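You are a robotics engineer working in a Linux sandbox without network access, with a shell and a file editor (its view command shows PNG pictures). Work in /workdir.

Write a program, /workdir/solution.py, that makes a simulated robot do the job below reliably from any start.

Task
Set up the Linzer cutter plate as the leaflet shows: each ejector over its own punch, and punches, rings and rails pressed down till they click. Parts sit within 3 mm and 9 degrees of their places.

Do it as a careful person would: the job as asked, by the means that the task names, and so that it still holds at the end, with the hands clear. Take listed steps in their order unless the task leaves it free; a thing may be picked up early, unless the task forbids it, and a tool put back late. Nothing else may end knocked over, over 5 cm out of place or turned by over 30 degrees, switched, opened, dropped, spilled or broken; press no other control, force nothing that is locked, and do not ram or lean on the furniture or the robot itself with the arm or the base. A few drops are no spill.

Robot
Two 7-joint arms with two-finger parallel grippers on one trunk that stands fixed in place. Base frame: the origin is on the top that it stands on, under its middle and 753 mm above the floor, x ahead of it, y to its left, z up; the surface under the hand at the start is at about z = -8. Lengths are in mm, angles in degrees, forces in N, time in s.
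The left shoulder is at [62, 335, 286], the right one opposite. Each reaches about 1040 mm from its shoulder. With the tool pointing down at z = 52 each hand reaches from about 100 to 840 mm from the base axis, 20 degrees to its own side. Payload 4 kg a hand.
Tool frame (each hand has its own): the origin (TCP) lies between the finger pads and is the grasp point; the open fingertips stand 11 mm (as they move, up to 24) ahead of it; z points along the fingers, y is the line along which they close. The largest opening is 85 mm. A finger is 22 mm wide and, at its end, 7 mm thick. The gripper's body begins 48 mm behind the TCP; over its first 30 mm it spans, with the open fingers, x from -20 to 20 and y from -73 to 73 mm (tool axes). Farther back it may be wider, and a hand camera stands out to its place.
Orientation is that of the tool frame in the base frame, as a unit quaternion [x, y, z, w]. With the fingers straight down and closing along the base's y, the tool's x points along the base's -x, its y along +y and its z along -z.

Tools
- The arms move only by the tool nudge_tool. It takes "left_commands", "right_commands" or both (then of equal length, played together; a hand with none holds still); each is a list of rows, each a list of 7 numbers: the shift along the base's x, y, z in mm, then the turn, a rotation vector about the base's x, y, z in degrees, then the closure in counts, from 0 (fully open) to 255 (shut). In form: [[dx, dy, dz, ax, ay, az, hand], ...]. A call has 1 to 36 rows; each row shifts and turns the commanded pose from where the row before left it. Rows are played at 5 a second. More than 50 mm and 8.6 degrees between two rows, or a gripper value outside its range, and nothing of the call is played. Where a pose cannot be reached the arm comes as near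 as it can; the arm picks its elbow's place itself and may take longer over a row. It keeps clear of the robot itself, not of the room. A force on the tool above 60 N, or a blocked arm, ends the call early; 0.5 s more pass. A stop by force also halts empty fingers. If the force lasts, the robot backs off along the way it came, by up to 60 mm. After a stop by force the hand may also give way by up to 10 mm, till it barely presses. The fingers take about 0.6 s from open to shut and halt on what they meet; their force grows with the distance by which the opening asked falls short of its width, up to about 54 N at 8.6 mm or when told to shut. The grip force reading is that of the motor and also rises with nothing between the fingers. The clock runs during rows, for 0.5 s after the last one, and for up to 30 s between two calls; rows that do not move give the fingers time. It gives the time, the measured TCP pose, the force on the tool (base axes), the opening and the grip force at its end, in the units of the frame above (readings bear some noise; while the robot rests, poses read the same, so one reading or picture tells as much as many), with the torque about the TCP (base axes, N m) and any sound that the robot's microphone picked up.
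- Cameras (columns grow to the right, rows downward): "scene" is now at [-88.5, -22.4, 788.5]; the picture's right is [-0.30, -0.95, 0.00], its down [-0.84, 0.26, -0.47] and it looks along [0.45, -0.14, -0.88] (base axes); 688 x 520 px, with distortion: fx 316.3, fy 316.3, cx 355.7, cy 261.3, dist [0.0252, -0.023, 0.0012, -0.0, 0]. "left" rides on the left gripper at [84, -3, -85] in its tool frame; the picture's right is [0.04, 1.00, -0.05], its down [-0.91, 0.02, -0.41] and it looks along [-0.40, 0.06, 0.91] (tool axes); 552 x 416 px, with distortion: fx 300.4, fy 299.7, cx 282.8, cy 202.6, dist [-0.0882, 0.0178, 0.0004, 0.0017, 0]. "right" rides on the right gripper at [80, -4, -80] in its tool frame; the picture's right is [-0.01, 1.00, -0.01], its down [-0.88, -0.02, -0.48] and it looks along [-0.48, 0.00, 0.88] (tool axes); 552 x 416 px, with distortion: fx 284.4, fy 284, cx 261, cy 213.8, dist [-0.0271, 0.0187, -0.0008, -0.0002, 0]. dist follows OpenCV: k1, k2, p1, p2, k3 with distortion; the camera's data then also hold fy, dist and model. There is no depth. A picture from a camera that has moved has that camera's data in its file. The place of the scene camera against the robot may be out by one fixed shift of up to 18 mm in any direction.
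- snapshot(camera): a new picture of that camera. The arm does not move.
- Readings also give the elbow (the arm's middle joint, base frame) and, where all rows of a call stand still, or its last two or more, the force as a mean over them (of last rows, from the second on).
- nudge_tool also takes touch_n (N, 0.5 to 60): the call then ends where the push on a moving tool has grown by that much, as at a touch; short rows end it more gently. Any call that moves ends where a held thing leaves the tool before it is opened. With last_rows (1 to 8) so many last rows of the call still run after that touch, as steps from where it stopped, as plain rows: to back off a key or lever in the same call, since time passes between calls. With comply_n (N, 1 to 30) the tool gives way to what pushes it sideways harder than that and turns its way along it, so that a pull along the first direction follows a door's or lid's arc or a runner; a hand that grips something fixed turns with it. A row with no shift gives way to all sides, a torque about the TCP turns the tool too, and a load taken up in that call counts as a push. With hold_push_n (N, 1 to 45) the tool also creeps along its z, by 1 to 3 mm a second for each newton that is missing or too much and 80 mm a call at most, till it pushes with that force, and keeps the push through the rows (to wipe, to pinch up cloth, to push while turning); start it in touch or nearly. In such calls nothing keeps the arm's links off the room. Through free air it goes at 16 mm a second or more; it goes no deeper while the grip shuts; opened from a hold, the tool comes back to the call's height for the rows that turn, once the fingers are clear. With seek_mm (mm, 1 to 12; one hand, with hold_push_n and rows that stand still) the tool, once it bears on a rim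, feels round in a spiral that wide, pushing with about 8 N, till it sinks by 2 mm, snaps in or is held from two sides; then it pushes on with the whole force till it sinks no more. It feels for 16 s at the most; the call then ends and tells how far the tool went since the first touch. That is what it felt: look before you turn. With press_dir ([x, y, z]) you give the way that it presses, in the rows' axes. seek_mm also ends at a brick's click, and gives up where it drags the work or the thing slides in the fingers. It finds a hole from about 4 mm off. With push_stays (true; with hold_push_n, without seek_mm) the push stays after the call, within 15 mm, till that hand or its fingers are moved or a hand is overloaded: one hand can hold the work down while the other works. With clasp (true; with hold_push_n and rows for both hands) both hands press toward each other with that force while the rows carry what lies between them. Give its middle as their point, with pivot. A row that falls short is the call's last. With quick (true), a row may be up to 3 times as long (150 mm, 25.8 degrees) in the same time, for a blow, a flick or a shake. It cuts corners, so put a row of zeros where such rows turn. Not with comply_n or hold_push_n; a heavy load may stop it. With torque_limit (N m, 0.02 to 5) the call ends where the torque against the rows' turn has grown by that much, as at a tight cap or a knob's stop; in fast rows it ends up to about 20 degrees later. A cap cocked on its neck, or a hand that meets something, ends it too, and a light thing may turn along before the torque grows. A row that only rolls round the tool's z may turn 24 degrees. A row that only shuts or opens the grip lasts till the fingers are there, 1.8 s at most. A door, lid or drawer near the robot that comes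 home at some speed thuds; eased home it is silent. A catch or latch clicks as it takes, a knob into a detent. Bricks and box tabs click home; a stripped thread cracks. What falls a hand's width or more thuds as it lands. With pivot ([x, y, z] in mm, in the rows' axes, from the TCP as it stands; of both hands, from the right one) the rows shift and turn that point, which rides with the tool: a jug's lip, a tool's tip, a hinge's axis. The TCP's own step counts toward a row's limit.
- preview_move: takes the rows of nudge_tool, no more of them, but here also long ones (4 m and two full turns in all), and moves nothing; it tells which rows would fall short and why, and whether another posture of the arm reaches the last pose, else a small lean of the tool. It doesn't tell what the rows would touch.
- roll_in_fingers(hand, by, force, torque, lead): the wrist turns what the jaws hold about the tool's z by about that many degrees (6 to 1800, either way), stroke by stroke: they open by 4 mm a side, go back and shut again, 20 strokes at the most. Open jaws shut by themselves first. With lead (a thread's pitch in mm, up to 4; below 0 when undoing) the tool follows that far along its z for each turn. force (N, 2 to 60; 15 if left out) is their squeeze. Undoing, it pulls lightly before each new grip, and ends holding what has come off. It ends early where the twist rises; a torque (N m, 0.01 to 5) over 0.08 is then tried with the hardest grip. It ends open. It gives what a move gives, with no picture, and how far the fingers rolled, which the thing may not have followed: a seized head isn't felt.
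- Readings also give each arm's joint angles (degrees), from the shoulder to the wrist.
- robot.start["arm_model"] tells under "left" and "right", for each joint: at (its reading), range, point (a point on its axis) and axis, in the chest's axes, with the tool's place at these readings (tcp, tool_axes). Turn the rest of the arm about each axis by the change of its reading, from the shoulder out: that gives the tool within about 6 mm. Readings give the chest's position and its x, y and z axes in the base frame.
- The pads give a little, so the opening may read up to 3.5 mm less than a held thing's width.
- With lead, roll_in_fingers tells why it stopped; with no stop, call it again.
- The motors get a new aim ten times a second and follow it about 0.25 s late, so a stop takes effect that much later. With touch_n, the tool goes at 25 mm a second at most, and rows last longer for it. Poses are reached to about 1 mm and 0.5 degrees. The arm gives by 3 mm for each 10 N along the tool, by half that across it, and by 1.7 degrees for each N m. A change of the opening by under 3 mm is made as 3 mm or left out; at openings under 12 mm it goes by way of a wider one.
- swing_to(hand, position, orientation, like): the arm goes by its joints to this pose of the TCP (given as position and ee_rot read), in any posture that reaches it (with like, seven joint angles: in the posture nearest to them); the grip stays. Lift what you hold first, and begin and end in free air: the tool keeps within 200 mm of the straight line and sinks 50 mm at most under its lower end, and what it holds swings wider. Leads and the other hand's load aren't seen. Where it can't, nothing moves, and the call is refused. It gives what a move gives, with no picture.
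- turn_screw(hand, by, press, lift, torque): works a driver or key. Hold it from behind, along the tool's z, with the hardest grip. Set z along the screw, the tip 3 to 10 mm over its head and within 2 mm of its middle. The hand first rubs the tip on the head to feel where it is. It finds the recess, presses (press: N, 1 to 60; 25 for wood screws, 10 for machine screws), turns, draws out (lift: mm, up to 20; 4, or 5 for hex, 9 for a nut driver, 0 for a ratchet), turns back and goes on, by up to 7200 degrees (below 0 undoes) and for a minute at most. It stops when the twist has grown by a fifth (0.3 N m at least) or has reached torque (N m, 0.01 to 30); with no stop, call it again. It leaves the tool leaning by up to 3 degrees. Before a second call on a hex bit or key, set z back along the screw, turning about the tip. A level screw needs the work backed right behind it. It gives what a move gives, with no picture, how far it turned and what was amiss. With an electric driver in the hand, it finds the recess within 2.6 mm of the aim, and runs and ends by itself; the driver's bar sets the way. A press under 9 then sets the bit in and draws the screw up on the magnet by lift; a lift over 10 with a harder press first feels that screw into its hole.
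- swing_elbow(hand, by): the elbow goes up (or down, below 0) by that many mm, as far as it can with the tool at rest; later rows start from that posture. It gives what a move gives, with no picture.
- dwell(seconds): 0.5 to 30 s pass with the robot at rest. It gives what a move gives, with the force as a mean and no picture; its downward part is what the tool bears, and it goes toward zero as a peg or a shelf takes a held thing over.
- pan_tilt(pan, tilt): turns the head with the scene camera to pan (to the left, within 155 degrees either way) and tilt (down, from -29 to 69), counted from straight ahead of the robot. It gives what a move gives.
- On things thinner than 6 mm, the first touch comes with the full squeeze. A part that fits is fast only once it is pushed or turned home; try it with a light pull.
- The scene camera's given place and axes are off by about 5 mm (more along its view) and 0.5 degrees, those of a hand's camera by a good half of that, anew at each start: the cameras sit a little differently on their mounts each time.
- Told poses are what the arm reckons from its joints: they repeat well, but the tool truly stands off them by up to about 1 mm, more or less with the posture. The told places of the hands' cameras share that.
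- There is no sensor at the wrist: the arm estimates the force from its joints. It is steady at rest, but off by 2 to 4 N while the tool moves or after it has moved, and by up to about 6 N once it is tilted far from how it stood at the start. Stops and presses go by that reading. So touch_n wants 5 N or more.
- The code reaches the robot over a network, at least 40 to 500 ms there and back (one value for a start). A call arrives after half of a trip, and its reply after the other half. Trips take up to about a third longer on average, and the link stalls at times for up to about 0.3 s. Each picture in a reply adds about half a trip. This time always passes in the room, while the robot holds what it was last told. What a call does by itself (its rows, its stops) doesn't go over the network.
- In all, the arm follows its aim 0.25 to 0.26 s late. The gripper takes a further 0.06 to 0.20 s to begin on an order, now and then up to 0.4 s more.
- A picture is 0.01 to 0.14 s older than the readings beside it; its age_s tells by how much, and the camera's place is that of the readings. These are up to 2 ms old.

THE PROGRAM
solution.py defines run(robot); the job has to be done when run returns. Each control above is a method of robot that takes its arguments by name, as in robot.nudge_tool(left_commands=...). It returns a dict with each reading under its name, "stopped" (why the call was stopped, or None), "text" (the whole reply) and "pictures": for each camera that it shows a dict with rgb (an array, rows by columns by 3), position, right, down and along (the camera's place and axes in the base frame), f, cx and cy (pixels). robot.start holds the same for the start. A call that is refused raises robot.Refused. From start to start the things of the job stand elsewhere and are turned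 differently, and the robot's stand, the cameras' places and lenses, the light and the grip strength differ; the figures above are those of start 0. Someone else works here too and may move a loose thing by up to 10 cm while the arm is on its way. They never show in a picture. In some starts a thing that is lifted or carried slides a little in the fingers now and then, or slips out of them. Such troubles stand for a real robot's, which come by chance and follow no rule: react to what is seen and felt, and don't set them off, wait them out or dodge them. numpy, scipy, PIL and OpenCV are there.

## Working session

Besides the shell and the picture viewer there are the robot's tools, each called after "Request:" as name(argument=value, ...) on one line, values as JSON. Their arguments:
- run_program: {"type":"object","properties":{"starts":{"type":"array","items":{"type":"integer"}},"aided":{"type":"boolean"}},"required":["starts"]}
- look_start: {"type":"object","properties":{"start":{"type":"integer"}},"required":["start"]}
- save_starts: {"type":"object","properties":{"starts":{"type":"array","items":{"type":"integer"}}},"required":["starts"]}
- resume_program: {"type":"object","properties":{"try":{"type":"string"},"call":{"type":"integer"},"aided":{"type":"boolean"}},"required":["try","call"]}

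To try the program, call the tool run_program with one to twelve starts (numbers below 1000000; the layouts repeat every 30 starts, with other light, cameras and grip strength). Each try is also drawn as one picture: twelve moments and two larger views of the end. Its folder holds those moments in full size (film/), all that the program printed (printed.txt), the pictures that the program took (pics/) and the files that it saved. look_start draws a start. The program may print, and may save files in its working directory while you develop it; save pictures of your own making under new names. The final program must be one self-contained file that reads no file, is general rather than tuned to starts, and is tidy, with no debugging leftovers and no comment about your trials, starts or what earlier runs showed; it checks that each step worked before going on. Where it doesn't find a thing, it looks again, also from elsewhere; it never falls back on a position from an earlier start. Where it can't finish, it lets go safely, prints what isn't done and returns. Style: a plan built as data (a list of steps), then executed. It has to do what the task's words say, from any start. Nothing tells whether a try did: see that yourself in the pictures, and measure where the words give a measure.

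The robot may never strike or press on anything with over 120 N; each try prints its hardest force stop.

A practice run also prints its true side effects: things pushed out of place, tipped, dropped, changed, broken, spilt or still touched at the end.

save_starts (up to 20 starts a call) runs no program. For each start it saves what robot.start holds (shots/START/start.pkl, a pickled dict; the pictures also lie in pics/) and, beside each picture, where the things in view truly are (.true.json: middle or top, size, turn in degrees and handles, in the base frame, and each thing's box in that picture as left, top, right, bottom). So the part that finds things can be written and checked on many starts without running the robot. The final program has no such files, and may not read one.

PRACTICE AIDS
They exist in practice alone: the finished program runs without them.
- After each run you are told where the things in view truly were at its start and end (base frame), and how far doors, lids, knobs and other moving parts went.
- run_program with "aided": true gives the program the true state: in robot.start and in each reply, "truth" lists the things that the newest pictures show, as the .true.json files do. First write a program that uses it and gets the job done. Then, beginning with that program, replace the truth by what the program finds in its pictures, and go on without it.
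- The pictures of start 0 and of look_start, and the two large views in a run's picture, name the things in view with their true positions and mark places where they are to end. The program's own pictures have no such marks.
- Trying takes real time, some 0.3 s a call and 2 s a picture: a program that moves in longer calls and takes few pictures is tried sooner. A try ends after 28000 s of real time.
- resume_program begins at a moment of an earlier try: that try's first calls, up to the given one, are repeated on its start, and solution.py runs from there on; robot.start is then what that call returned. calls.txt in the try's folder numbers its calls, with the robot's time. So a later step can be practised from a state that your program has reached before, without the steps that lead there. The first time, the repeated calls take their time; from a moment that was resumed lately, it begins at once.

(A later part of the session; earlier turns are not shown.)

```bash
cd /workdir && cat src/i_scout.py
```

```text
# --------------------------------------------------------------------------- finding things

BEVEL = 0.7  # rounded edges make a slab look this much lower than it is
HOLLOW = 0.075  # unevenness of shading between that of a flat end face and that of a hollow one


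def strongest(matches):
    return max(matches, key=lambda match: match.evidence)


def stretched(at, percent):
    return at @ np.diag([*(1 + np.ones(3) * percent / 100), 1])


class Scout(Space):
    """Finds the things on the table in the cameras' pictures."""

    def watch(self, arm, target, distance, bearing, slant):
        """Takes a picture of the target from a comfortable viewpoint near the one asked for."""
        options = grid([0, 20, -20, 45, -45, 80, -80, 120, -120, 180], [0, 15, -15, 30], [0, 40, 90])
        least, viewpoint = 70.0, None
        for cost, (swing, lean, back) in sorted(zip(abs(options) @ [0.2, 0.3, 0.16], options.tolist())):
            if cost + 5 > least:
                break
            goal = arm.looking_at(target, distance + back, bearing + swing, slant + lean)
            if self.hand_clearance(arm, goal) > 15:
                cost += self.best_posture(arm, goal)[1]
                if cost < least:
                    least, viewpoint = cost, goal
        if viewpoint is None:
            raise Trouble(f"the {arm.side} camera cannot get a view of the place")
        self.travel(arm, viewpoint)
        return arm.look().without([arm.load] if arm.held else [])

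    def search_plate(self, views, centres, reach, step, scales, turns):
        """The best match of the plate, and its scale."""
        shapes, found, matches = [plate_shape(scale, spacing=12) for scale in scales], [], []
        for centre in centres:
            guesses = [(shape, pose([*centre, self.floor], turn(Z * a))) for shape in shapes for a in turns]
            found += scan(guesses, views, reach, step)[:3]
        for _, shape, at in sorted(found, key=lambda entry: -entry[0])[:6]:
            values = adjust(lambda v: with_views(shape, views, stretched(varied(shape, at, v), v[6])),
                            [10, 10, 0.1, 0.01, 0.01, 5, 3], [4, 3, 2, 1.5])
            scale = shape.height / DECK * (1 + values[6] / 100)
            matches.append(Match(plate_shape(scale), views, varied(shape, at, values)))
        return strongest(matches)

    def find_plate_and_leaflet(self):
        for pan in (0, 25, -25, None):
            view = View(self.robot.snapshot(camera="scene")["pictures"]["scene"], np.eye(4))
            match = self.search_plate([view], grid([370], range(-450, 451, 300)), 160, 5,
                                      (0.93, 1.0, 1.07), range(-180, 0, 5))
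            if match.share > 0.65:
                break
            if pan is None:
                raise Trouble("the plate is nowhere to be seen")
            self.robot.pan_tilt(pan=pan, tilt=62)
        self.plate, self.scale = Thing("plate", match.shape, match.pose), match.shape.height / DECK
        self.find_leaflet(view)

    def find_leaflet(self, view):
        """Finds the leaflet by its foot, where wood gives way to white paper behind the plate."""
        blue = np.log(cv2.GaussianBlur(view.rgb[..., 2].astype(np.float32), (0, 0), 0.7) + 10)
        band = grid(range(-200, 201, 10), [-8, -4, 4, 8], [0])
        feet = [self.plate.pose @ pose([x, y, 0], turn(Z * a))
                for x, y, a in grid(range(-100, 101, 20), range(80, 260, 3), range(-24, 25, 2))]
        tones = lookup(blue, view.project(np.array([apply(foot, band) for foot in feet]))).reshape(len(feet), -1, 4)
        steps = np.clip(tones[..., 2:].min(2) - tones[..., :2].max(2), 0, 0.5).sum(1)
        self.leaflet = Thing("leaflet", slab(470, 350, 6), feet[steps.argmax()] @ pose(rotation=turn(54 * X)) @ pose(175 * Y))

    def calibrate(self, arm, views):
        """Fits the hand camera's mount, the plate's pose and the kit's scale to pictures of plate and fingers."""
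        shape, turns = self.plate.shape, heading(self.plate.pose[:3, 0]) + np.arange(-4, 5, 2)
        start = self.search_plate(views, [self.plate.middle[:2]], 40, 4, [self.scale], turns).pose
        pads, tips = pad_model(views[0].gap)
        fingers = [(pads, view.unmasked(), view.tool @ tips) for view in views[::2]]

        def sightings(values, more):
            undo = inverse(pose(values[7:10], turn(values[10:])))
            seen = with_views(shape, views, stretched(varied(shape, start, values), values[6])) + more
            return [(body, view, view.pose @ undo @ inverse(view.pose) @ at) for body, view, at in seen]

        for more, reaches in (([], (12, 9, 6, 4, 3, 2)), (fingers, (4, 3, 2, 1.5, 1.5))):
            values = adjust(lambda v: sightings(v, more), [9, 9, 9, 0.01, 0.01, 3, 3, 4, 4, 4, 1, 1, 1], reaches)
            arm.mount[:] = arm.mount @ pose(values[7:10], turn(values[10:]))
            start, self.scale = varied(shape, start, values), self.scale * (1 + values[6] / 100)
            shape = plate_shape(self.scale)
            log("calib", arm.side, start[:3, 3], round(self.scale, 4), arm.mount[:3, 3], turn_vector(arm.mount[:3, :3]), round(Match(shape, views, start).share, 2))  # DEV
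        if Match(shape, views, start).share < 0.5:
            raise Trouble(f"the {arm.side} camera does not show the plate where it should be")
        self.leaflet.pose = start @ inverse(self.plate.pose) @ self.leaflet.pose
        self.plate.shape, self.plate.pose, self.floor = shape, start, start[2, 3] + BEVEL

    def check_plate(self, views):
        """Refines the plate's pose from close pictures. Tells whether they show it there."""
        views = [view.without(self.things([self.plate, *self.boards])) for view in views]
        at = fit(self.plate.shape, views, self.plate.pose, (2, 2, 0.7, 0.01, 0.01, 0.7), (9, 6, 4, 2, 1.5))
        match = Match(self.plate.shape, views, at)
        log("plate", round(match.share, 2), round(match.length), match.middle - self.plate.middle, turn_vector(at[:3, :3] @ self.plate.pose[:3, :3].T)[2].round(2))  # DEV
        keep(what="plate", name="plate", pose=at, count=1)  # DEV
        if match.share > 0.6:
            self.move_plate(at)
        return match.share > 0.6

    def move_plate(self, at):
        for part in self.parts:
            if part.seated:
                part.pose = at @ inverse(self.plate.pose) @ part.pose
        self.plate.pose = at

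    def find_plate_again(self, arm):
        before, home = self.plate.pose, heading(arm.linkage.shoulder - self.plate.middle)
        views = [self.watch(arm, self.plate.middle, 280, home + swing, 15) for swing in (130, 230)]
        turns = heading(before[:3, 0]) + np.arange(-45, 46, 3)
        self.move_plate(self.search_plate(views, [before[:2, 3]], 130, 4, [self.scale], turns).pose)
        if not self.check_plate(views):
            self.move_plate(before)
            if not self.check_plate(views):
                raise Trouble("the plate is nowhere to be seen")

    def sweep_side(self, arm, slant):
        """Overlapping pictures of the table, from the plate out to the arm's own side."""
        targets = grid([335], self.plate.middle[1] + np.arange(40, 521, 120) * arm.outward, [self.floor])
        return [self.watch(arm, target, 310, 90 * arm.outward, slant) for target in targets]

    def look_round(self):
        """Photographs the table on either side of the plate, and calibrates both hand cameras on the way."""
        views, scales = [], []
        for arm in self.arms[::-1]:
            home = heading(arm.linkage.shoulder - self.plate.middle)
            own = [self.watch(arm, self.plate.middle, distance, home + swing * arm.outward, slant)
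                   for distance, swing, slant in ((200, 130, 25), (260, 50, 15))]
            own += self.sweep_side(arm, 0)
            self.calibrate(arm, own)
            views, scales = views + own, scales + [self.scale]
        self.scale = np.mean(scales)
        return views

    def find_board(self, views, side):
        def board(width, spacing=8.0):
            return slab(width, width, 0.047 * width, spacing)

        centre, matches = self.plate.pose @ pose([300 * side, -30, 0]), []
        shapes = [board(width, 14) for width in range(225, 300, 8)]
        guesses = [(shape, centre @ pose(rotation=turn(Z * a))) for shape in shapes for a in np.arange(-45, 45, 2.5)]
        for _, shape, at in scan(guesses, views, 130, 5)[:6]:
            values = adjust(lambda v: with_views(shape, views, stretched(varied(shape, at, v), v[6])),
                            [8, 8, 0.5, 0.01, 0.01, 3, 3], [6, 4, 3, 2, 1.5])
            width = np.ptp(shape.outline) * (1 + values[6] / 100)
            matches.append(Match(board(width), views, varied(shape, at, values)))
        best = strongest(matches)
        return [Thing("board", best.shape, shifted(best.pose, BEVEL * Z))] if best.share > 0.45 else []

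    def resting_poses(self, part, spot, reach):
        """How the part might lie near the spot: on the table, on a board or leaning on a board's edge."""
        supports, on_table = [], True
        for board in (self.plate, *self.boards):
            local = apply(inverse(board.pose), [*spot, 0])[:2]
            beyond, side = max(zip(abs(local) - board.shape.outline[0], (0, 1)))
            on_table &= beyond > -reach
            if beyond < reach:
                supports.append((board.pose[2, 3] + board.shape.height, np.eye(3)))
            if -reach < beyond < reach + 15 and part.kind != "rail":
                hinge = np.cross(Z, board.pose[:3, side]) * np.sign(local[side])
                supports += [(self.floor, turn(hinge * lean)) for lean in (15, 28)]
        poses = []
        for level, lean in supports + [(self.floor, np.eye(3))] * int(on_table):
            for attitude in part.attitudes():
                at = pose(rotation=lean @ attitude) @ pose(-part.shape.middle)
                poses.append(shifted(at, [*spot, level - apply(at, part.shape.corners)[:, 2].min()]))
        return poses

    def best_match(self, part, views, spot, reach, step, *hints):
        views = [view for view in views if view.covers([*spot, self.floor + 20], part.shape.radius + reach)]
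        guesses = [(part.sketch, at) for at in self.resting_poses(part, spot, reach)]
        starts = [*hints, *(at for _, _, at in scan(guesses, views, reach, step)[:8 if hints else 5])]
        return strongest(Match(part.shape, views, fit(part.shape, views, at)) for at in starts)

    def busy_map(self, views, centre, reaches):
        """A grid of spots on the table, and how busy the pictures are there, known things aside."""
        axes = [np.arange(c - r, c + r, 4.0) for c, r in zip(centre, reaches)]
        spots = grid(*axes, [self.floor + 20])
        total, count, flats = 0.0, 0.3, [self.plate, *self.boards]
        for view in views:
            seen = view.shows(view.project(spots)) & (norm(spots - view.eye) < 420)
            total, count = total + seen * view.without(self.things(), flats).busyness(spots), count + seen
        shape = [len(axis) for axis in axes]
        return spots[:, :2].reshape(*shape, 2), (total / count).reshape(shape)

    def find_parts(self, parts, views, centre, reaches):
        """Looks for the parts within the given reaches (along x and y) of the centre; sets the poses of those found."""
        for kind in ("rail", "ejector", "ring", "punch"):
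            wanted = [part for part in parts if part.kind == kind]
            if not wanted:
                continue
            if kind == "rail":
                tiles = [np.linspace(c - r + 75, c + r - 75, int(np.ceil(r / 75))) for c, r in zip(centre, reaches)]
                places, reach, step = grid(*tiles), 80, 4
            else:
                spots, busy = self.busy_map(views, centre, reaches)
                peaks = ndimage.gaussian_filter(busy, 2) - ndimage.percentile_filter(busy, 25, 25)
                tops = (peaks == ndimage.maximum_filter(peaks, 7)) & (peaks > 0.012)
                places, reach, step = spots[tops][np.argsort(-peaks[tops])][:8 if kind == "punch" else 20], 28, 2
            self.assign(wanted, views, list(places), reach, step)

    def assign(self, wanted, views, places, reach, step):
        """Gives each part the best match among the places, the surest first."""
        matches, stale = {}, range(len(places))
        while wanted:
            clear = [view.without(self.things(self.boards), [self.plate]) for view in views]
            for part in {part.name: part for part in wanted}.values():
                for k in stale:
                    matches[part.name, k] = self.best_match(part, clear, places[k], reach, step)
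            options = [(match, part) for part in wanted for (name, _), match in matches.items() if name == part.name]
            match, part = max(options, key=lambda option: option[0].merit, default=(None, None))
            log("assign", part.name, match.middle.round(), round(match.share, 2), round(match.merit, 1), [(round(m.share, 2), round(m.merit, 1)) for m in sorted([m for m, p in options if norm(m.middle - match.middle) > 20], key=lambda m: -m.merit)[:len(wanted) == 1]]) if match else 0  # DEV
            if not match or match.share < 0.5:
                return
            part.pose, wanted = match.pose, [other for other in wanted if other is not part]
            stale = {k for (_, k), other in matches.items()
                     if part.shape.distance(apply(inverse(part.pose) @ other.pose, other.shape.points)).min() < 2}

    def survey(self):
        """Finds the plate, the boards and every part."""
        self.find_plate_and_leaflet()
        views = self.look_round()
        orders = {order: Match(plate_shape(self.scale, order), views, self.plate.pose) for order in permutations(FIGURES)}
        self.pockets = max(orders, key=lambda order: orders[order].evidence)
        self.plate.shape = orders[self.pockets].shape
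        self.boards = self.find_board(views, -1) + self.find_board(views, 1)
        self.clutter = [Thing("unsurveyed table", slab(400, 500, 90, 100), pose([335, self.plate.middle[1] - 770, self.floor]))]
        self.parts = [Part(kind, name, self.scale) for kind, name in KIT]
        self.find_parts(self.parts, views, [335, self.plate.middle[1]], [240, 540])

    def hollowness(self, part, views, at):
        """How unevenly shaded the upper end face of a punch in this pose is; None if no picture shows it."""
        face = widened(figure(part.figure), -1.5) * self.scale
        points = np.array([[*p, part.shape.height] for p in grid(*[np.arange(-15, 15, 0.5)] * 2)
                           if cv2.pointPolygonTest(face.astype(np.float32), p, False) > 0])
        spreads = []
        for view in views:
            pixels = view.project(apply(at, points))
            if 12 < angle_between(view.eye - at[:3, 3], at[:3, 2]) < 66 and view.shows(pixels).mean() > 0.9:
                tones = np.log(lookup(view.rgb.mean(2).astype(np.float32), pixels) + 10)
                trend = points @ np.linalg.lstsq(points, tones, rcond=None)[0]
                spreads.append(np.std(tones - trend))
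        return np.mean(spreads) if spreads else None

    def tell_ends(self, part, views):
        """Turns the part's pose so that its z points to its top: for a punch, that is the hollow cutting end."""
        if part.kind == "punch":
            ends = [self.hollowness(part, views, at) for at in (part.pose, part.pose @ part.flip)]
            log("ends", part.name, round(part.tilt), ends)  # DEV
            top, bottom = (HOLLOW if end is None else end for end in ends)
            flipped = bottom > top
        else:
            flipped = part.tilt > 90
        if flipped:
            part.pose = part.pose @ part.flip

    def inspect(self, arm, part, bearing):
        """Takes close pictures of the part and refines its pose. Gives the pictures, or None if it is gone."""
        target, distance, sides = part.middle, 160, [(bearing + 110, 30), (bearing - 70, 30)]
        if part.kind == "rail" or 50 < part.tilt < 130:
            across = np.cross(part.pose[:3, 0], Z) if part.kind == "rail" else part.pose[:3, 2]
            distance, slant = (200, 22) if part.kind == "rail" else (160, 42)
            sides = [(heading(way), slant) for way in sorted((across, -across), key=lambda w: w[:2] @ polar(1, bearing))]
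        views = [self.watch(arm, target, distance, *side) for side in sides]
        others = self.things([part, *self.boards])
        views = [view.without(others, [self.plate]) for view in views]
        rivals = [other for other in self.parts if other.kind == part.kind and other.name != part.name and not other.seated]
        matches = {one: self.best_match(one, views, target[:2], 14, 1.5, part.pose) for one in (part, *rivals)}
        best = max(matches, key=lambda one: matches[one].merit * (1.1 if one is part else 1))
        log("inspect", part.name, arm.side, {one.name: (round(m.share, 2), round(m.merit, 2)) for one, m in matches.items()}, "moved", matches[best].middle - target, [round(Match(best.shape, [v], matches[best].pose).share, 2) for v in views])  # DEV
        keep(what="inspect", name=best.name, pose=matches[best].pose, count=2)  # DEV
        if matches[best].share < 0.45:
            return None
        part.pose, best.pose = best.pose, matches[best].pose
        self.tell_ends(best, views)
        if best is not part:
            raise Trouble(f"what seemed the {part.name} is the {best.name}")
        return views

    def search_again(self, part, last_seen):
        """Looks for a part that is not where it was: first round that place, then all over the table."""
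        part.pose = None
        if last_seen is not None:
            arm = self.nearest_arm(last_seen)
            centre = np.r_[last_seen[:2], self.floor]
            home = heading(arm.linkage.shoulder - centre)
            views = [self.watch(arm, centre, 270, home + swing, 18) for swing in (60, 180, 300)]
            self.find_parts([part], views, centre[:2], [150, 150])
        if part.pose is None:
            views = [view for arm in self.arms for view in self.sweep_side(arm, 15)]
            self.find_parts([part], views, [335, self.plate.middle[1]], [280, 600])
        if part.pose is None:
            raise Trouble(f"the {part.name} is nowhere to be seen")

    def nearest_arm(self, point):
        return min(self.arms, key=lambda arm: abs(norm((point - arm.linkage.shoulder)[:2]) - 400))
```

```bash
cd /workdir && cat src/j_plan.py src/c_parts.py
```

```text
# --------------------------------------------------------------------------- choosing grips

Grip = namedtuple("Grip", "cost arm tool width opening purpose goal")
PAD_DEPTH = 9.0  # from the fingertip to the middle of the grip
GRIP_INSET = {"punch": 8.0, "ejector": 2.5, "ring": 5.5, "rail": 8.0}  # from the part's top to the middle of the grip
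STANDOFF = 45.0


class Planner(Scout):
    """Chooses how to take a part and where to bring it next."""

    def ways_to_hold(self, part, leans, sideways):
        """Yields (cost, tool pose, width); `leans` count from the part's axis, or from its side if sideways."""
        acrosses = [Z] if sideways else part.flats()
        level = unit(np.cross(part.pose[2, :3], Z))
        if 50 < part.tilt < 130 and not sideways:
            acrosses.append(level)
        for across in acrosses:
            width, middle = part.squeeze(across)
            base, stations = (np.cross(level, Z) if sideways else -Z), (0,)
            if part.kind == "rail":
                base = -Y * np.sign(part.pose[2, 1]) if sideways else -Z
                stations = (-68, 68, -88, 88, -35, 35) if sideways else (0, -25, 25)
            for lean, station, sign in grid(leans, stations, (1, -1)):
                ahead = turn(across * lean) @ base
                point = middle + station * X - Z * ahead[2] * (middle[2] - GRIP_INSET[part.kind])
                axes = np.transpose([np.cross(sign * across, ahead), sign * across, ahead])
                tool = part.pose @ pose(point - ahead * (fingertip(width) - PAD_DEPTH), axes)
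                slope = abs(90 - angle_between(tool[:3, 1], Z))
                if angle_between(tool[:3, 2], -Z) < 72 and slope < 46:
                    habit = abs(abs(lean) - leans[0]) / 6 + abs(abs(station) - abs(stations[0])) / 8
                    yield habit + slope / 3, tool, width

    def clear_grip(self, arm, part, tool, width):
        """Raises the grip and narrows its opening till it is clear. Gives (cost, tool, opening) or None."""
        def room(lift, gap, back=0.0):
            return self.hand_clearance(arm, shifted(tool, lift * Z) @ pose(-back * Z), gap, [part])

        underside = apply(part.pose, part.shape.corners)[:, 2].min()
        above = apply(tool, gripper_skin(round(width)))[:, 2].min() - underside
        best, most = None, 7 + 5 * abs(tool[2, 0])
        for spare in (14, 9, 5.5):
            lift = np.clip(1.8 - min(room(4, width) - 4, room(4, width + spare) - 4, above + 0.4), 0, most)
            least = min(room(lift, width), *(room(lift, width + spare, back) for back in (0, 20, STANDOFF)))
            cost = lift / 3 + (14 - spare) / 2 + max(0, 6 - room(lift + 6, width + spare))
            if least > 1.0 and (best is None or cost < best[0]):
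                best = cost, shifted(tool, lift * Z), width + spare
            if best and best[0] < 2.5:
                break
        return best

    def best_goal(self, arm, part, hold, opening, goals, near):
        """The best of the goals, given as (cost, the part's pose), for a part that is held like this."""
        best = np.inf, None
        for cost, goal in sorted(goals, key=lambda entry: entry[0])[:90]:
            if cost + 1.5 > best[0]:
                break
            tool = goal @ inverse(hold)
            room = self.hand_clearance(arm, shifted(tool, 2 * Z), opening, [part])
            if room > 2.5:
                cost += self.best_posture(arm, shifted(tool, 25 * Z), near)[1] + max(0, 8 - room) / 2
                if cost < best[0]:
                    best = cost, goal
        return best

    def seats(self, part, seat):
        return [(0.0, self.plate.pose @ seat @ symmetry) for symmetry in part.symmetries]

    def set_on_top(self, part, rotation, spot):
        """The part's pose on a free, level place at the spot and the room round it, or (None, 0)."""
        at = pose([*spot, 0], rotation) @ pose(-part.shape.middle)
        points, level, but = apply(at, part.sketch.points), self.floor, [part]
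        for board in self.boards:
            if abs(apply(inverse(board.pose), points)[:, :2]).max() < board.shape.outline.max() + (
                    20 if part.kind == "rail" else -22):
                level, but = board.pose[2, 3] + board.shape.height, [part, board]
        rise = Z * (level - points[:, 2].min())
        room = min(thing.shape.distance(apply(inverse(thing.pose), points + rise)).min()
                   for thing in self.things(but) + self.clutter)
        return (shifted(at, rise), room) if room > 28 else (None, 0.0)

    def free_places(self, arm, part, rotation, seat):
        """Places (cost, pose) at which to put the part down, in easy reach of a hand that can also reach its seat."""
        def handy(hand, points, most):
            distance = norm(points - hand.linkage.shoulder[:2])
            return (distance > 290) & (distance < most)

        target = (self.plate.pose @ seat)[:2, 3]
        spots = grid(range(170, 461, 30), self.plate.middle[1] + np.arange(-420, 421, 30))
        fitters = [hand for hand in self.arms if norm(target - hand.linkage.shoulder[:2]) < 620]
        spots = spots[handy(arm, spots, 640) & np.any([handy(hand, spots, 580) for hand in fitters], axis=0)]
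        rooms = [max(self.set_on_top(part, turn(Z * a) @ rotation, spot)[1] for a in (0, 45, 90, 135)) for spot in spots]
        costs = norm(spots - part.middle[:2]) / 120 + np.maximum(0, 75 - np.array(rooms)) / 8
        chosen, places = [], []
        for cost, spot in sorted(zip(costs, map(tuple, spots))):
            if len(chosen) < 7 and all(norm(np.subtract(spot, other)) > 70 for other in chosen):
                chosen.append(spot)
                places += [(cost, self.set_on_top(part, turn(Z * a) @ rotation, spot)[0]) for a in range(0, 360, 30)]
        return [place for place in places if place[1] is not None]

    def resting_place(self, arm):
        """Where the hand can put down the part that it holds, on the side that is lowest now."""
        part = arm.held
        part.pose = arm.load.pose
        axes = part.pose[:3, :3]
        level = turn_onto(max([*axes.T, *-axes.T], key=lambda axis: axis[2]), Z) @ axes
        places = self.free_places(arm, part, level, np.eye(4))
        goal = self.best_goal(arm, part, arm.hold, arm.gap + 12, places, arm.posture)[1]
        if goal is None:
            raise Trouble(f"there is no room to put the {part.name} down")
        return goal

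    def pressing_pose(self, arm, part, point, gap):
        """A tool pose, as upright as may be, in which the fingertips rest on the point."""
        pads, tips = pad_model(gap)
        best = np.inf, None
        for swing, lean in sorted(grid(range(-180, 180, 30), (0, -12, 12, -24, 24)), key=lambda way: abs(way) @ [1, 9]):
            cost = abs(swing) / 30 + abs(lean) * 0.3
            if cost + 3 > best[0]:
                break
            tool = pose(rotation=turn(Z * (heading(-arm.tool[:3, 0]) + swing)) @ turn(Y * lean) @ DOWN)
            points = apply(tool @ tips, pads.points)
            tool = shifted(tool, point - points[points[:, 2] < points[:, 2].min() + 0.1].mean(0))
            if self.hand_clearance(arm, shifted(tool, 5 * Z), gap, [part]) > 4:
                best = min(best, (cost + self.best_posture(arm, shifted(tool, 16 * Z))[1], tool), key=lambda entry: entry[0])
        if best[1] is None:
            raise Trouble(f"the {arm.side} hand cannot press on the {part.name}")
        return best[1]

    def stages(self, part):
        """What may be done with the part next, the most useful first: (purpose, the leans to try, sideways)."""
        def both(*leans):
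            return [sign * lean for lean in leans for sign in (1, -1) if sign > 0 or lean % 180]

        if part.tilt < (40 if part.kind == "rail" else 50):
            return [("seat", both(0, 10, 20, 30), False), ("stand", both(0, 15, 30, 45), False)]
        if part.kind == "rail":
            return [("hand over", both(0, 12, 24), True)]
        if part.tilt < 130:
            return [("stand", both(60, 65, 55, 45, 35, 30, 25), False),
                    ("lay", both(90, 75, 105, 60, 120, 45, 135), False), ("lay", both(0, 15, 30), True)]
        return [("lay", both(150, 120, 155, 115, 135), False), ("carry", both(180, 165, 150, 135), False)]

    def goals(self, arm, part, purpose, tool, seat):
        if purpose == "seat":
            return self.seats(part, seat)
        axis = part.pose[:3, 2]
        if purpose == "lay" and part.tilt >= 130:
            end = unit(np.cross(tool[:3, 1], Z))
            end = min(end, -end, key=lambda way: (turn_onto(axis, way) @ tool[:3, 2])[2])
        else:
            end = {"stand": Z, "lay": unit(axis * [1, 1, 0]), "carry": -Z}[purpose]
        key = arm.side, *end.round(2)
        if key not in self.known_places:
            places = self.free_places(arm, part, turn_onto(axis, end) @ part.pose[:3, :3], seat)
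            places = [(cost, at) for cost, at in places if norm((at - part.pose)[:3, 2:].T) @ [60, 1] > 40]
            if purpose != "stand":
                places = [(cost + self.tipping_cost(part, at), at) for cost, at in places]
            self.known_places[key] = places
        return self.known_places[key]

    def tipping_cost(self, part, at):
        """How awkward it would be to take the part from this pose with the lean that tipping it by 90 degrees needs."""
        rotation = turn(Z * (heading(at[:3, 2] + 0.01 * at[:3, 0]) + 180)) @ turn(-30 * Y) @ DOWN
        tool = pose(apply(at, part.shape.middle) + 4 * Z, rotation) @ pose(-22 * Z)
        if self.hand_clearance(self.arms[0], tool, np.ptp(part.shape.outline) + 20, [part]) < 5:
            return np.inf
        return min(self.best_posture(arm, tool)[1] for arm in self.arms)

    def choose_grip(self, part, seat, favourite=None, shunned=()):
        """The best grip for the next stage on the part's way to its seat; grips like the shunned ones count less."""
        self.known_places = {}
        for purpose, leans, sideways in self.stages(part):
            options, best = [], Grip(35.0, *[None] * 6)
            for cost, tool, width in self.ways_to_hold(part, leans, sideways):
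                cost += 4 * sum(norm(turn_vector(tool[:3, :3] @ old[:3, :3].T)) < 20 for old in shunned)
                options += [(cost + 2.5 * (favourite not in (None, arm)), arm, tool, width) for arm in self.arms]
            for cost, arm, tool, width in sorted(options, key=lambda option: option[0]):
                if cost + 1.5 > best.cost:
                    break
                posture, strain = self.best_posture(arm, tool @ pose(-15 * Z))
                clear = cost + strain < best.cost and self.clear_grip(arm, part, tool, width)
                if not clear or not len(arm.linkage.follow(posture[None], tool @ pose(-(STANDOFF + 5) * Z))):
                    continue
                cost, tool, opening, goal = cost + strain + clear[0], *clear[1:], None
                if purpose != "hand over" and cost < best.cost:
                    goals = self.goals(arm, part, purpose, tool, seat)
                    more, goal = self.best_goal(arm, part, inverse(tool) @ part.pose, width + 10, goals, posture)
                    cost += more
                if cost < best.cost:
                    best = Grip(cost, arm, tool, width, opening, purpose, goal)
            if best.arm:
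                log("grip", part.name, f"tilt {part.tilt:.0f}", purpose, best.arm.side, f"cost {best.cost:.1f} w {best.width:.1f} open {best.opening:.1f}", "z", best.tool[:3, 2], "x", best.tool[:3, 0], "goal", None if best.goal is None else best.goal[:3, 3].round())  # DEV
                return best
        raise Trouble(f"neither hand can get at the {part.name}")


# --------------------------------------------------------------------------- the kit and the gripper

# Proportions of the kit for a plate 240 mm long; its true scale is measured.
DECK, BOSS, PITCH, PIN_X, PIN_Y, TALL, RECESS = 14.0, 5.0, 74.3, 85.4, 58.3, 29.0, 4.2
HALF_HEART = np.array([[11.25, 0.7], [12.5, 4.5], [11.4, 8.5], [8.35, 11.05], [4.1, 10.95]])
FIGURES = {  # core outline, the punch's margin around it, turns that map it onto itself
    "star": (polar(np.tile([12.45, 6.4], 5), 90 + 36 * np.arange(10)), 1.0, 5),
    "heart": (np.vstack([[0, -12.05], HALF_HEART, [0, 7.25], HALF_HEART[::-1] * [-1, 1]]), 0.0, 1),
    "diamond": (np.array([[9.7, 0], [0, 13.55], [-9.7, 0], [0, -13.55]]), 0.65, 2),
}
KIT = [(kind, name) for kind in ("punch", "ejector") for name in FIGURES] + [("ring", "")] * 3 + [("rail", "")] * 2


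def figure(name, play=0.0):
    core, margin, _ = FIGURES[name]
    return widened(core, margin + play)


def flutes(radius, corners):
    a = np.arange(corners) * 360 / corners
    return polar(radius + 0.52 * np.cos(np.radians(12 * a)) - 0.09 * np.cos(np.radians(24 * a)), a)


def scaled(walls, scale, spacing):
    return Shape([(o * scale, low * scale, high * scale, *rest) for o, low, high, *rest in walls], spacing)


def plate_shape(scale, pockets=(), spacing=3.0):
    walls = [(rectangle(239.1, 139.2), 0, DECK, False, False)]
    for x in (-PITCH, 0, PITCH):
        walls.append((circle(21.9) + [x, 0], DECK, DECK + BOSS - 0.3, False, True))
    for x, name in zip((-PITCH, 0, PITCH), pockets):
        walls.append((figure(name, 1.1 if name == "diamond" else 0.75) + [x, 0], DECK, DECK + BOSS - 0.3, True, True))
    for centre in rectangle(2 * PIN_X, 2 * PIN_Y):
        walls.append((circle(3, 10) + centre, DECK, DECK + 11.5, False, True))
    return scaled(walls, scale, spacing)


def part_shape(kind, name, scale, spacing):
    if kind == "punch":
        return scaled([(figure(name), 0, TALL, False, False)], scale, spacing)
    if kind == "ejector":
        return scaled([(circle(21.35), 0.4, 14.8, False, False),
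                       (figure(name, 1.3 if name == "diamond" else 0.95), 0.4, 14.8, True, False)], scale, spacing)
    if kind == "rail":
        holes = [(circle(4.0, 8) + [x, 0], 0.3, TALL - 0.3, True, False) for x in (-PIN_X, PIN_X)]
        return scaled([(rectangle(220.6, 18), 0.3, TALL - 0.3, False, False)] + holes, scale, 2 * spacing)
    corners = 72 if spacing < 3 else 36
    ring = scaled([(flutes(23.55, corners), 0, TALL, False, False),
                   (flutes(23.5, corners), 0, TALL, True, False)], scale, 1.3 * spacing)
    below_bevel = (ring.wall == 0) & (ring.points[:, 2] < ring.height - 1)
    ring.points[below_bevel, :2] *= 1.045
    ring.outline, ring.corners = ring.outline * 1.045, ring.corners * [1.045, 1.045, 1]
    ring.extents[:, :-2] *= 1.045
    return ring


def slab(length, width, height, spacing=8.0):
    return Shape([(rectangle(length, width), 0, height, False, False)], spacing)


def fingertip(gap):
    """How far the fingertips stand ahead of the TCP at this opening."""
    return np.sqrt(57.5 ** 2 - (gap / 2 - 5.6) ** 2) - 33.0


def closure_for(gap):
    return float(np.interp(gap, [0, 11.2, 21.6, 31.7, 41.6, 52.1, 85], [252, 220, 190, 160, 130, 100, 0]))


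def finger_boxes(gap):
    """The fingers and their links as boxes (low corner, high corner) in the tool frame."""
    tip, half = fingertip(gap), gap / 2
    boxes = np.array([[[-11, half, tip - 15], [11, half + 7.5, tip]],
                      [[-11, half, tip - 38], [11, half + 15, tip - 15]],
                      [[-14, half, tip - 44], [14, half + 24, tip - 38]],
                      [[-20, half, tip - 62], [20, half + 32, tip - 44]],
                      [[-20, 0, -95], [20, 58 + 0.4 * half, tip - 59]]])
    return np.concatenate([boxes, np.sort(boxes * [1, -1, 1], axis=1)])


def box_skin(box, spacing):
    points = grid(*[np.linspace(a, b, int((b - a) / spacing) + 2) for a, b in np.transpose(box)])
    return points[(np.isclose(points, box[0]) | np.isclose(points, box[1])).any(1)]


BODY_BOXES = [[[-38, -38, -145], [38, 38, -70]],    # palm
              [[38, -28, -122], [112, 28, -72]],    # hand camera
              [[-46, -50, -205], [80, 50, -145]]]   # wrist


def pad_model(gap):
    """The two finger pads as a shape, and its pose in the tool frame."""
    arc = polar(5.3, np.linspace(0, 90, 5)) + [5.7, -5.3]
    outline = np.vstack([[11, -35], arc, arc[::-1] * [-1, 1], [-11, -35]])
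    pads = Shape([(outline, gap / 2, gap / 2 + 6.4, False, False),
                  (outline, -gap / 2 - 6.4, -gap / 2, False, False)], 1.0)
    x, y, z = pads.points.T
    rubber = (x > 10.99) & (abs(z) < gap / 2 + 0.01)
    z[rubber] += 1.15 * np.sign(z[rubber])
    pads.length[y < -33] = 0
    return pads, pose(Z * fingertip(gap), turn(90 * X))


@lru_cache(maxsize=None)
def gripper_skin(gap):
    """Points on the gripper's surface in the tool frame, for an opening in whole mm."""
    spacings = [5, 8, 14, 18, 30] * 2 + [35] * 3
    points = np.vstack([box_skin(box, s) for box, s in zip([*finger_boxes(gap), *np.array(BODY_BOXES)], spacings)])
    pads, tips = pad_model(gap)
    rounded, limit = apply(tips, pads.points[pads.along[:, 2] == 0]), fingertip(gap) - 3
    return np.vstack([points[points[:, 2] < limit], rounded[rounded[:, 2] > limit]])


class Thing:
    """A body on the table; its pose is None while its place is unknown."""

    def __init__(self, name, shape, at=None):
        self.name, self.shape, self.pose = name, shape, at

    @property
    def middle(self):
        return apply(self.pose, self.shape.middle)


class Part(Thing):
    """A part of the kit. `entry` is how far above its seat it first meets its guide."""

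    def __init__(self, kind, figure_name, scale):
        super().__init__(f"{figure_name} {kind}".strip(), part_shape(kind, figure_name, scale, 2.0))
        self.kind, self.figure, self.seated, self.mishaps = kind, figure_name, False, 0
        self.sketch = part_shape(kind, figure_name, scale, 4.5)
        self.entry = scale * {"punch": BOSS, "ejector": TALL - BOSS, "ring": BOSS + 15, "rail": 14}[kind]
        self.fold = FIGURES[figure_name][2] if figure_name else {"ring": 12, "rail": 2}[kind]
        self.flip = turned(np.eye(4), turn(180 * Y), self.shape.corners.mean(0) * Z)
        self.symmetries = [pose(rotation=turn(Z * 360 * k / self.fold)) for k in range(self.fold)]

    @property
    def tilt(self):
        return angle_between(self.pose[:3, 2], Z)

    def flats(self):
        """The directions across it in which flat pads hold it steady."""
        hull = self.shape.outline[ConvexHull(self.shape.outline).vertices]
        lengths = norm(np.roll(hull, -1, 0) - hull)
        angles = heading(side_normals(hull)[lengths > 0.4 * lengths.max()].T)
        return [np.r_[way, 0] for way in polar(1, np.unique((angles % 180).round(1) % 180))]

    def squeeze(self, across):
        """Its width in this direction, and the middle between the places where the pads would touch."""
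        reach = self.shape.corners @ across
        ends = [self.shape.corners[abs(reach - end) < 0.2] for end in (reach.min(), reach.max())]
        along = np.cross(across, Z)
        spans = np.sort([[(end @ along).min(), (end @ along).max()] for end in ends], axis=None)
        middle = self.shape.middle + along * spans[1:3].mean()
        return np.ptp(reach), middle + across * ((reach.min() + reach.max()) / 2 - middle @ across)

    def attitudes(self):
        """The ways it may lie on a level top."""
        if self.kind == "rail":
            return [turn(Z * a) @ turn(X * roll) for a, roll in grid(range(0, 180, 2), [0, 90])]
        spins = turn(np.outer(np.arange(0, 360 / self.fold, 15), Z))
        lying = [turn(Z * a) @ turn(X * 90) @ spin for a in range(0, 180, 15) for spin in spins]
        return [*spins, *(lying if self.kind == "punch" else [])]
```

```bash
cd /workdir && cat src/a_geo.py src/b_shape.py src/d_view.py src/e_match.py
```

```text
"""Sets up the Linzer cutter plate: punches, ejectors, fluted rings and roller rails.

Every part is a prism. Its pose is found by matching its edges to the hand cameras' pictures,
first where it lies, then between the fingers, and at last on the plate.
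Lengths are in mm. A pose is a 4 x 4 matrix; a part's origin is the middle of its underside.
"""
import re
from collections import namedtuple
from copy import copy
from functools import lru_cache
from itertools import permutations

import cv2
import numpy as np
from scipy import ndimage
from scipy.spatial import ConvexHull, cKDTree
from scipy.spatial.transform import Rotation

# --------------------------------------------------------------------------- geometry

X, Y, Z = np.eye(3)
DOWN = np.diag([-1.0, 1.0, -1.0])


def norm(v):
    return np.linalg.norm(v, axis=-1)


def unit(v):
    v = np.asarray(v, float)
    return v / np.maximum(norm(v), 1e-9)[..., None]


def turn(vector):
    """Rotation matrices from rotation vectors in degrees."""
    vector = np.asarray(vector, float)
    flat = Rotation.from_rotvec(np.radians(vector).reshape(-1, 3)).as_matrix()
    return flat.reshape(vector.shape[:-1] + (3, 3))


def turn_vector(matrix):
    return Rotation.from_matrix(matrix).as_rotvec(degrees=True)


def angle_between(a, b):
    return np.degrees(np.arccos(np.clip(np.sum(unit(a) * unit(b), axis=-1), -1, 1)))


def turn_onto(a, b):
    """The least rotation that takes direction a to direction b."""
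    axis = np.cross(a, b)
    if norm(axis) < 1e-9:
        axis = np.cross(a, [0.6, 0.8, 0.1])
    return turn(unit(axis) * angle_between(a, b))


def pose(position=(0, 0, 0), rotation=np.eye(3)):
    matrix = np.eye(4)
    matrix[:3, :3], matrix[:3, 3] = rotation, position
    return matrix


def inverse(p):
    return pose(-p[:3, :3].T @ p[:3, 3], p[:3, :3].T)


def apply(p, points):
    return np.asarray(points) @ p[:3, :3].T + p[:3, 3]


def shifted(p, shift):
    return pose(p[:3, 3] + shift, p[:3, :3])


def turned(p, rotation, about):
    return pose(about + rotation @ (p[:3, 3] - about), rotation @ p[:3, :3])


def heading(v):
    return np.degrees(np.arctan2(v[1], v[0]))


def polar(radius, degrees):
    a = np.radians(degrees)
    return np.stack([radius * np.cos(a), radius * np.sin(a)], axis=-1)


def grid(*axes):
    return np.stack(np.meshgrid(*axes, indexing="ij"), axis=-1).reshape(-1, len(axes)).astype(float)


# --------------------------------------------------------------------------- shapes

CONVEX, CONCAVE, SMOOTH = range(3)


def circle(radius, corners=32):
    return polar(radius, np.arange(corners) * 360 / corners)


def rectangle(length, width):
    return np.array([[1, 1], [-1, 1], [-1, -1], [1, -1]]) * [length / 2, width / 2]


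def side_normals(outline):
    along = unit(np.roll(outline, -1, 0) - outline)
    return np.c_[along[:, 1], -along[:, 0]]


def widened(outline, by):
    """The outline moved outward; sharp points are cut off."""
    after = side_normals(outline)
    corners = []
    for point, a, b in zip(outline, np.roll(after, 1, 0), after):
        if by > 0 and a @ b < -0.1 and a[0] * b[1] > a[1] * b[0]:
            mid = unit(a + b)
            corners += [point + by * (n + mid) / (1 + n @ mid) for n in (a, b)]
        else:
            corners.append(point + by * (a + b) / (1 + a @ b))
    return np.array(corners)


class Shape:
    """A body made of upright walls. A wall is (outline, low, high, is_hole, stands_on_floor)."""

    BOUNDS = np.vstack([np.c_[circle(1, 24), np.zeros(24)], Z, -Z])

    def __init__(self, walls, spacing=2.0):
        edges, sides, solids = [], [], []
        for index, (outline, low, high, hole, floored) in enumerate(walls):
            normals = np.c_[side_normals(outline) * (-1 if hole else 1), np.zeros(len(outline))]
            for i, (a, b) in enumerate(zip(outline, np.roll(outline, -1, 0))):
                n, before, along = normals[i], normals[i - 1], unit(np.r_[b - a, 0])
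                sides.append(np.r_[a, b - a, low, high])
                count = int(np.ceil(norm(b - a) / spacing))
                step = norm(b - a) / count
                for xy in a + np.outer(np.arange(count) + 0.5, b - a) / count:
                    edges.append([*xy, high, *along, *n, *Z, step, CONVEX, index])
                    edges.append([*xy, low, *along, *n, *(Z if floored else -Z), step,
                                  CONCAVE if floored else CONVEX, index])
                kind = SMOOTH if n @ before > 0.62 else CONCAVE if before @ along > 0 else CONVEX
                count = int(np.ceil((high - low) / spacing))
                step = (high - low) / count
                for z in low + step * (np.arange(count) + 0.5):
                    edges.append([*a, z, *Z, *n, *before, step, kind, index])
            if not hole:
                solids.append(np.array([[*p, z] for p in outline for z in (low, high)]))
        edges = np.array(edges)
        self.points, self.along, self.face_a, self.face_b = np.split(edges[:, :12], 4, axis=1)
        self.length, self.kind, self.wall = edges[:, 12:].T
        self.sides = np.array(sides, np.float32)
        self.extents = np.array([(corners @ self.BOUNDS.T).max(0) for corners in solids])
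        self.outline, _, self.height = walls[0][:3]
        self.corners = solids[0]
        self.middle = Z * self.height / 2
        self.radius = norm(self.corners - self.middle).max()

    def visible(self, eye):
        """Indices of the edge points that show from the eye, given in the body's own frame."""
        rays = eye - self.points
        a, b = (rays * self.face_a).sum(1) > 0, (rays * self.face_b).sum(1) > 0
        facing = np.where(self.kind == CONVEX, a | b, np.where(self.kind == CONCAVE, a & b, a ^ b))
        index = np.flatnonzero(facing & (self.length > 0))
        px, py, pz = self.points[index].astype(np.float32).T[..., None]
        rx, ry, rz = unit(rays[index]).astype(np.float32).T[..., None]
        ax, ay, ex, ey, low, high = self.sides.T
        cross = rx * ey - ry * ex + np.float32(1e-9)
        reach = ((ax - px) * ey - (ay - py) * ex) / cross
        share = ((ax - px) * ry - (ay - py) * rx) / cross
        z = pz + reach * rz
        hidden = (reach > 0.2) & (share >= 0) & (share <= 1) & (z > low) & (z < high)
        return index[~hidden.any(1)]

    def distance(self, points):
        """How far the points (in the body's frame) lie outside it; holes count as filled."""
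        reach = points @ self.BOUNDS.T
        distance = (reach - self.extents.max(0)).max(1)
        near = distance < 15
        distance[near] = (reach[near][:, None] - self.extents).max(2).min(1)
        return distance


# --------------------------------------------------------------------------- pictures

def lookup(image, pixels):
    pixels = np.asarray(pixels, np.float32)
    table = pixels.reshape(len(pixels), -1, 2)
    values = [cv2.remap(image, table[i:i + 30000], None, cv2.INTER_LINEAR) for i in range(0, len(table), 30000)]
    return np.concatenate(values).reshape(pixels.shape[:-1] + image.shape[2:])


class View:
    """One picture with its camera. `mount` is the shared correction of that camera's told pose."""

    def __init__(self, picture, mount, tool=None, gap=85.0):
        self.rgb = np.asarray(picture["rgb"])
        axes = np.array([picture["right"], picture["down"], picture["along"]]).T
        self.told = pose(picture["position"], Rotation.from_matrix(axes).as_matrix())
        self.mount, self.tool, self.gap = mount, tool, gap
        self.focal = np.array([picture["f"], picture.get("fy", picture["f"])])
        self.centre = np.array([picture["cx"], picture["cy"]])
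        self.distortion = picture.get("dist", np.zeros(5))
        self.size = np.array(self.rgb.shape[1::-1])
        logs = np.log(self.rgb.astype(np.float32) + 25)
        self.colour = logs @ np.float32([[0.3, 0.6, 0.1], [0.9, -0.9, 0], [0.4, 0.4, -0.8]]).T
        sharp = cv2.GaussianBlur(self.colour, (0, 0), 0.6) - cv2.GaussianBlur(self.colour, (0, 0), 4)
        self.slope = [cv2.Scharr(sharp, -1, 1, 0) / 32, cv2.Scharr(sharp, -1, 0, 1) / 32]
        self.grain = max(0.003, float(np.median(norm(np.dstack(self.slope)))))
        self.free = self.unmasked().free
        if tool is not None:
            for box in finger_boxes(gap):
                self.blank(apply(tool, grid(*box.T)), 3)

    @property
    def pose(self):
        return self.told @ self.mount

    @property
    def eye(self):
        return self.pose[:3, 3]

    def project(self, points):
        camera = self.pose
        local = (points - camera[:3, 3]) @ camera[:3, :3]
        depth = np.maximum(local[..., 2], 1.0)
        x, y = local[..., 0] / depth, local[..., 1] / depth
        k1, k2, p1, p2, k3 = self.distortion
        r = np.minimum(x * x + y * y, 2.2)
        gain = 1 + r * (k1 + r * (k2 + r * k3)) + 2 * np.clip(p1 * y + p2 * x, -0.02, 0.02)
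        return np.stack([x * gain + p2 * r, y * gain + p1 * r], axis=-1) * self.focal + self.centre

    def blank(self, points, margin):
        """Rules out the part of the picture that these points' hull covers."""
        ahead = points[(points - self.eye) @ self.pose[:3, 2] > 10]
        if len(ahead):
            hull = cv2.convexHull(self.project(ahead).round().astype(np.int32))
            cv2.fillConvexPoly(self.free, hull, 0)
            cv2.polylines(self.free, [hull], True, 0, 2 * margin + 1)

    def unmasked(self):
        view = copy(self)
        view.free = np.pad(np.ones(self.size[::-1] - 6, np.uint8), 3)
        return view

    def without(self, things, flats=()):
        """This picture with the things ruled out, and of the flat ones just their edges."""
        view = copy(self)
        view.free = self.free.copy()
        for thing in things:
            if thing not in flats:
                view.blank(apply(thing.pose, thing.shape.points), 2)
        for flat in flats:
            _, pixels, normals, lengths = self.edges(flat.shape, flat.pose)
            half = normals[:, ::-1] * [0.5, -0.5] * lengths[:, None]
            cv2.polylines(view.free, list(np.stack([pixels - half, pixels + half], 1).round().astype(np.int32)), False, 0, 6)
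        return view

    def busyness(self, points):
        """How much the picture round each point shows edges of all directions, unlike wood grain."""
        gx, gy = self.slope
        weight = self.free / ((gx * gx + gy * gy).sum(2) + (6 * self.grain) ** 2)
        a, b, c = (cv2.GaussianBlur((p * q).sum(2) * weight, (0, 0), 2700 / self.eye[2])
                   for p, q in ((gx, gx), (gx, gy), (gy, gy)))
        return lookup((a + c) / 2 - np.hypot((a - c) / 2, b), self.project(points))

    def shows(self, pixels):
        column, row = np.moveaxis(np.clip(pixels.round(), 0, self.size - 1).astype(int), -1, 0)
        return self.free[row, column] > 0

    def covers(self, point, radius):
        """Whether anything within the radius of the point may show, and from near enough to tell."""
        distance = norm(point - self.eye)
        outside = abs(self.project(np.array(point)) - self.size / 2) - self.size / 2
        return distance < 400 + radius / 2 and outside.max() < radius * self.focal[0] / distance

    def edges(self, shape, at):
        """The shape's edge points that show in this picture: indices, pixels, normals, lengths in pixels."""
        index = shape.visible(apply(inverse(at), self.eye))
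        pixels = self.project(apply(at, shape.points[index]))
        shown = self.shows(pixels)
        index, pixels = index[shown], pixels[shown]
        along = (self.project(apply(at, shape.points[index] + 0.1 * shape.along[index])) - pixels) * 10
        normals = unit(along[:, ::-1] * [1, -1])
        return index, pixels, normals, norm(along) * shape.length[index]

    def contrast(self, pixels, normals, offsets):
        """How strongly the picture changes across each edge point, at offsets along its normal."""
        where = pixels[:, None] + normals[:, None] * offsets[:, None]
        gx, gy = (lookup(slope, where) for slope in self.slope)
        nx, ny = normals.astype(np.float32).T[..., None, None]
        across, along = ((gx * nx + gy * ny) ** 2).sum(-1), ((gy * nx - gx * ny) ** 2).sum(-1)
        return np.sqrt(np.maximum(across - 2 * along, 0)) / self.grain


# --------------------------------------------------------------------------- matching shapes to pictures

CHANCE = 0.35  # the belief in an edge below which it counts against a match


def belief(contrast):
    return contrast ** 2 / (contrast ** 2 + 6.0)


def nearest_edges(view, pixels, normals, reach):
    """Offset to the likeliest picture edge along each normal, and the belief in it."""
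    offsets = np.arange(-np.ceil(reach) - 0.5, np.ceil(reach) + 1, 0.5)
    profile = view.contrast(pixels, normals, offsets)
    left, mid, right = profile[:, :-2], profile[:, 1:-1], profile[:, 2:]
    merit = np.sqrt(mid) * belief(mid) * (mid >= left) * (mid > right) * np.exp(-(offsets[1:-1] / reach) ** 2)
    best = np.arange(len(pixels)), merit.argmax(1)
    bend = np.minimum(left[best] + right[best] - 2 * mid[best], -1e-6)
    offset = offsets[1:-1][best[1]] + np.clip(0.25 * (left[best] - right[best]) / bend, -0.25, 0.25)
    return offset, belief(mid[best]) * (merit[best] > 0)


def adjust(sightings, spreads, reaches):
    """Fits parameters so that the shapes' edges lie on the pictures' edges.

    sightings(parameters) lists (shape, view, pose); such a pose may stretch its shape.
    `spreads` are the parameters' expected errors, `reaches` the search widths in pixels, one a round.
    """
    spreads = np.asarray(spreads, float)
    values = np.zeros(len(spreads))
    for reach in reaches:
        rows, misses, weights = [], [], []
        variants = [sightings(values + step) for step in 0.01 * np.eye(len(values))]
        for k, (shape, view, at) in enumerate(sightings(values)):
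            index, pixels, normals, lengths = view.edges(shape, at)
            if len(index):
                miss, trust = nearest_edges(view, pixels, normals, reach)
                moved = np.array([apply(variant[k][2], shape.points[index]) for variant in variants])
                rows.append(((view.project(moved) - pixels) * normals).sum(-1).T * 100)
                misses.append(miss)
                weights.append(trust * np.minimum(lengths, 6) / 6)
        if not rows:
            break
        rows, misses, weights = np.vstack(rows), np.concatenate(misses), np.concatenate(weights)
        step = np.zeros(len(values))
        for _ in range(3):
            w = weights / (1 + ((misses - rows @ step) / (0.35 * reach)) ** 2)
            step = np.linalg.solve((rows.T * w) @ rows + np.diag(spreads ** -2),
                                   rows.T @ (w * misses) - values / spreads ** 2)
        values = values + step
    return values


def varied(shape, at, values):
    """The pose shifted by the first three values and turned about the shape's middle by the next three."""
    return shifted(turned(at, turn(values[3:6]), apply(at, shape.middle)), values[:3])


def fit(shape, views, start, spreads=(5, 5, 3, 8, 8, 15), reaches=(4, 3, 2, 1.5, 1.5)):
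    values = adjust(lambda v: with_views(shape, views, varied(shape, start, v)), spreads, reaches)
    return varied(shape, start, values)


def with_views(shape, views, at):
    return [(shape, view, at) for view in views]


class Match(Thing):
    """How well the pictures bear out a pose: the share of its edges that they show, and the sum of evidence."""

    def __init__(self, shape, views, at):
        super().__init__("match", shape, at)
        self.length = found = 1e-6
        for view in views:
            index, pixels, normals, lengths = view.edges(shape, at)
            if len(index):
                offset, trust = nearest_edges(view, pixels, normals, 1.5)
                lengths = lengths / overlap(pixels, normals, lengths)
                self.length += lengths.sum()
                found += lengths @ (trust * np.exp(-(offset / 1.5) ** 2))
        self.share, self.evidence = found / (self.length + 1), found - CHANCE * self.length
        self.merit = (self.share - CHANCE) * self.length ** 0.25


def overlap(pixels, normals, lengths):
    """How many model edges fall together at each of these edge points."""
    a, b = cKDTree(pixels).query_pairs(lengths.max() + 1, output_type="ndarray").T
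    apart = pixels[a] - pixels[b]
    across, along = (apart * normals[a]).sum(1), (apart * normals[a, ::-1] * [1, -1]).sum(1)
    common = np.clip((lengths[a] + lengths[b]) / 2 - abs(along), 0, np.minimum(lengths[a], lengths[b]))
    common *= np.exp(-(across / 1.8) ** 2) * (normals[a] * normals[b]).sum(1) ** 8
    return 1 + (np.bincount(a, common, len(pixels)) + np.bincount(b, common, len(pixels))) / (lengths + 1e-6)


def edge_maps(view, middle, half, step, directions=12):
    """Evidence for edges of each direction, on a level grid about the middle."""
    cells = np.arange(-half, half + 1) * step
    points = middle + grid(cells, cells, [0])
    pixels = view.project(points)
    shown = view.shows(pixels)
    maps = np.zeros((directions, len(points)), np.float32)
    if shown.any():
        rates = np.array([view.project(points[shown] + axis) - pixels[shown] for axis in (X, Y)])
        slack = 0.6 * step * np.median(norm(rates))
        offsets = np.linspace(-slack, slack, int(1.5 * slack) + 2)
        for k, way in enumerate(polar(1, np.arange(directions) * 180 / directions)):
            normals = unit(np.tensordot(way, rates, 1)[:, ::-1] * [1, -1])
            maps[k, shown] = belief(view.contrast(pixels[shown], normals, offsets).max(1)) - CHANCE
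    return maps.reshape(directions, len(cells), len(cells))


def scan(guesses, views, reach, step):
    """Slides each guess (shape, pose) over the table. Gives (evidence, shape, pose) at its best place, best first."""
    middles = np.array([apply(at, shape.middle) for shape, at in guesses])
    middle, count = middles.mean(0), int(reach / step)
    rim = int((1.5 * max(shape.radius for shape, _ in guesses) + norm(middles - middle).max()) / step)
    scores = np.zeros((len(guesses), 2 * count + 1, 2 * count + 1), np.float32)
    for view in views:
        maps, eye = edge_maps(view, middle, count + rim, step), view.eye
        if not maps.any():
            continue
        windows = np.lib.stride_tricks.sliding_window_view(maps, scores.shape[1:], axis=(1, 2))
        for score, (shape, at) in zip(scores, guesses):
            index = shape.visible((eye - at[:3, 3]) @ at[:3, :3])
            rays = apply(at, [shape.points[index], shape.points[index] + shape.along[index]]) - eye
            near, far = (eye - middle + rays * (middle[2] - eye[2]) / rays[..., 2:])[..., :2]
            bins = np.round(heading((far - near).T) * len(maps) / 180).astype(int) % len(maps)
            i, j = np.clip(np.round(near / step).astype(int) + rim, 0, 2 * rim).T
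            score += np.tensordot(np.float32(norm(far - near) * shape.length[index]), windows[bins, i, j], 1)
    shifts = (np.array(np.unravel_index(scores.reshape(len(scores), -1).argmax(1), scores.shape[1:])).T - count) * step
    found = [(score.max(), shape, shifted(at, [*shift, 0])) for score, (shape, at), shift in zip(scores, guesses, shifts)]
    return sorted(found, key=lambda entry: -entry[0])
```

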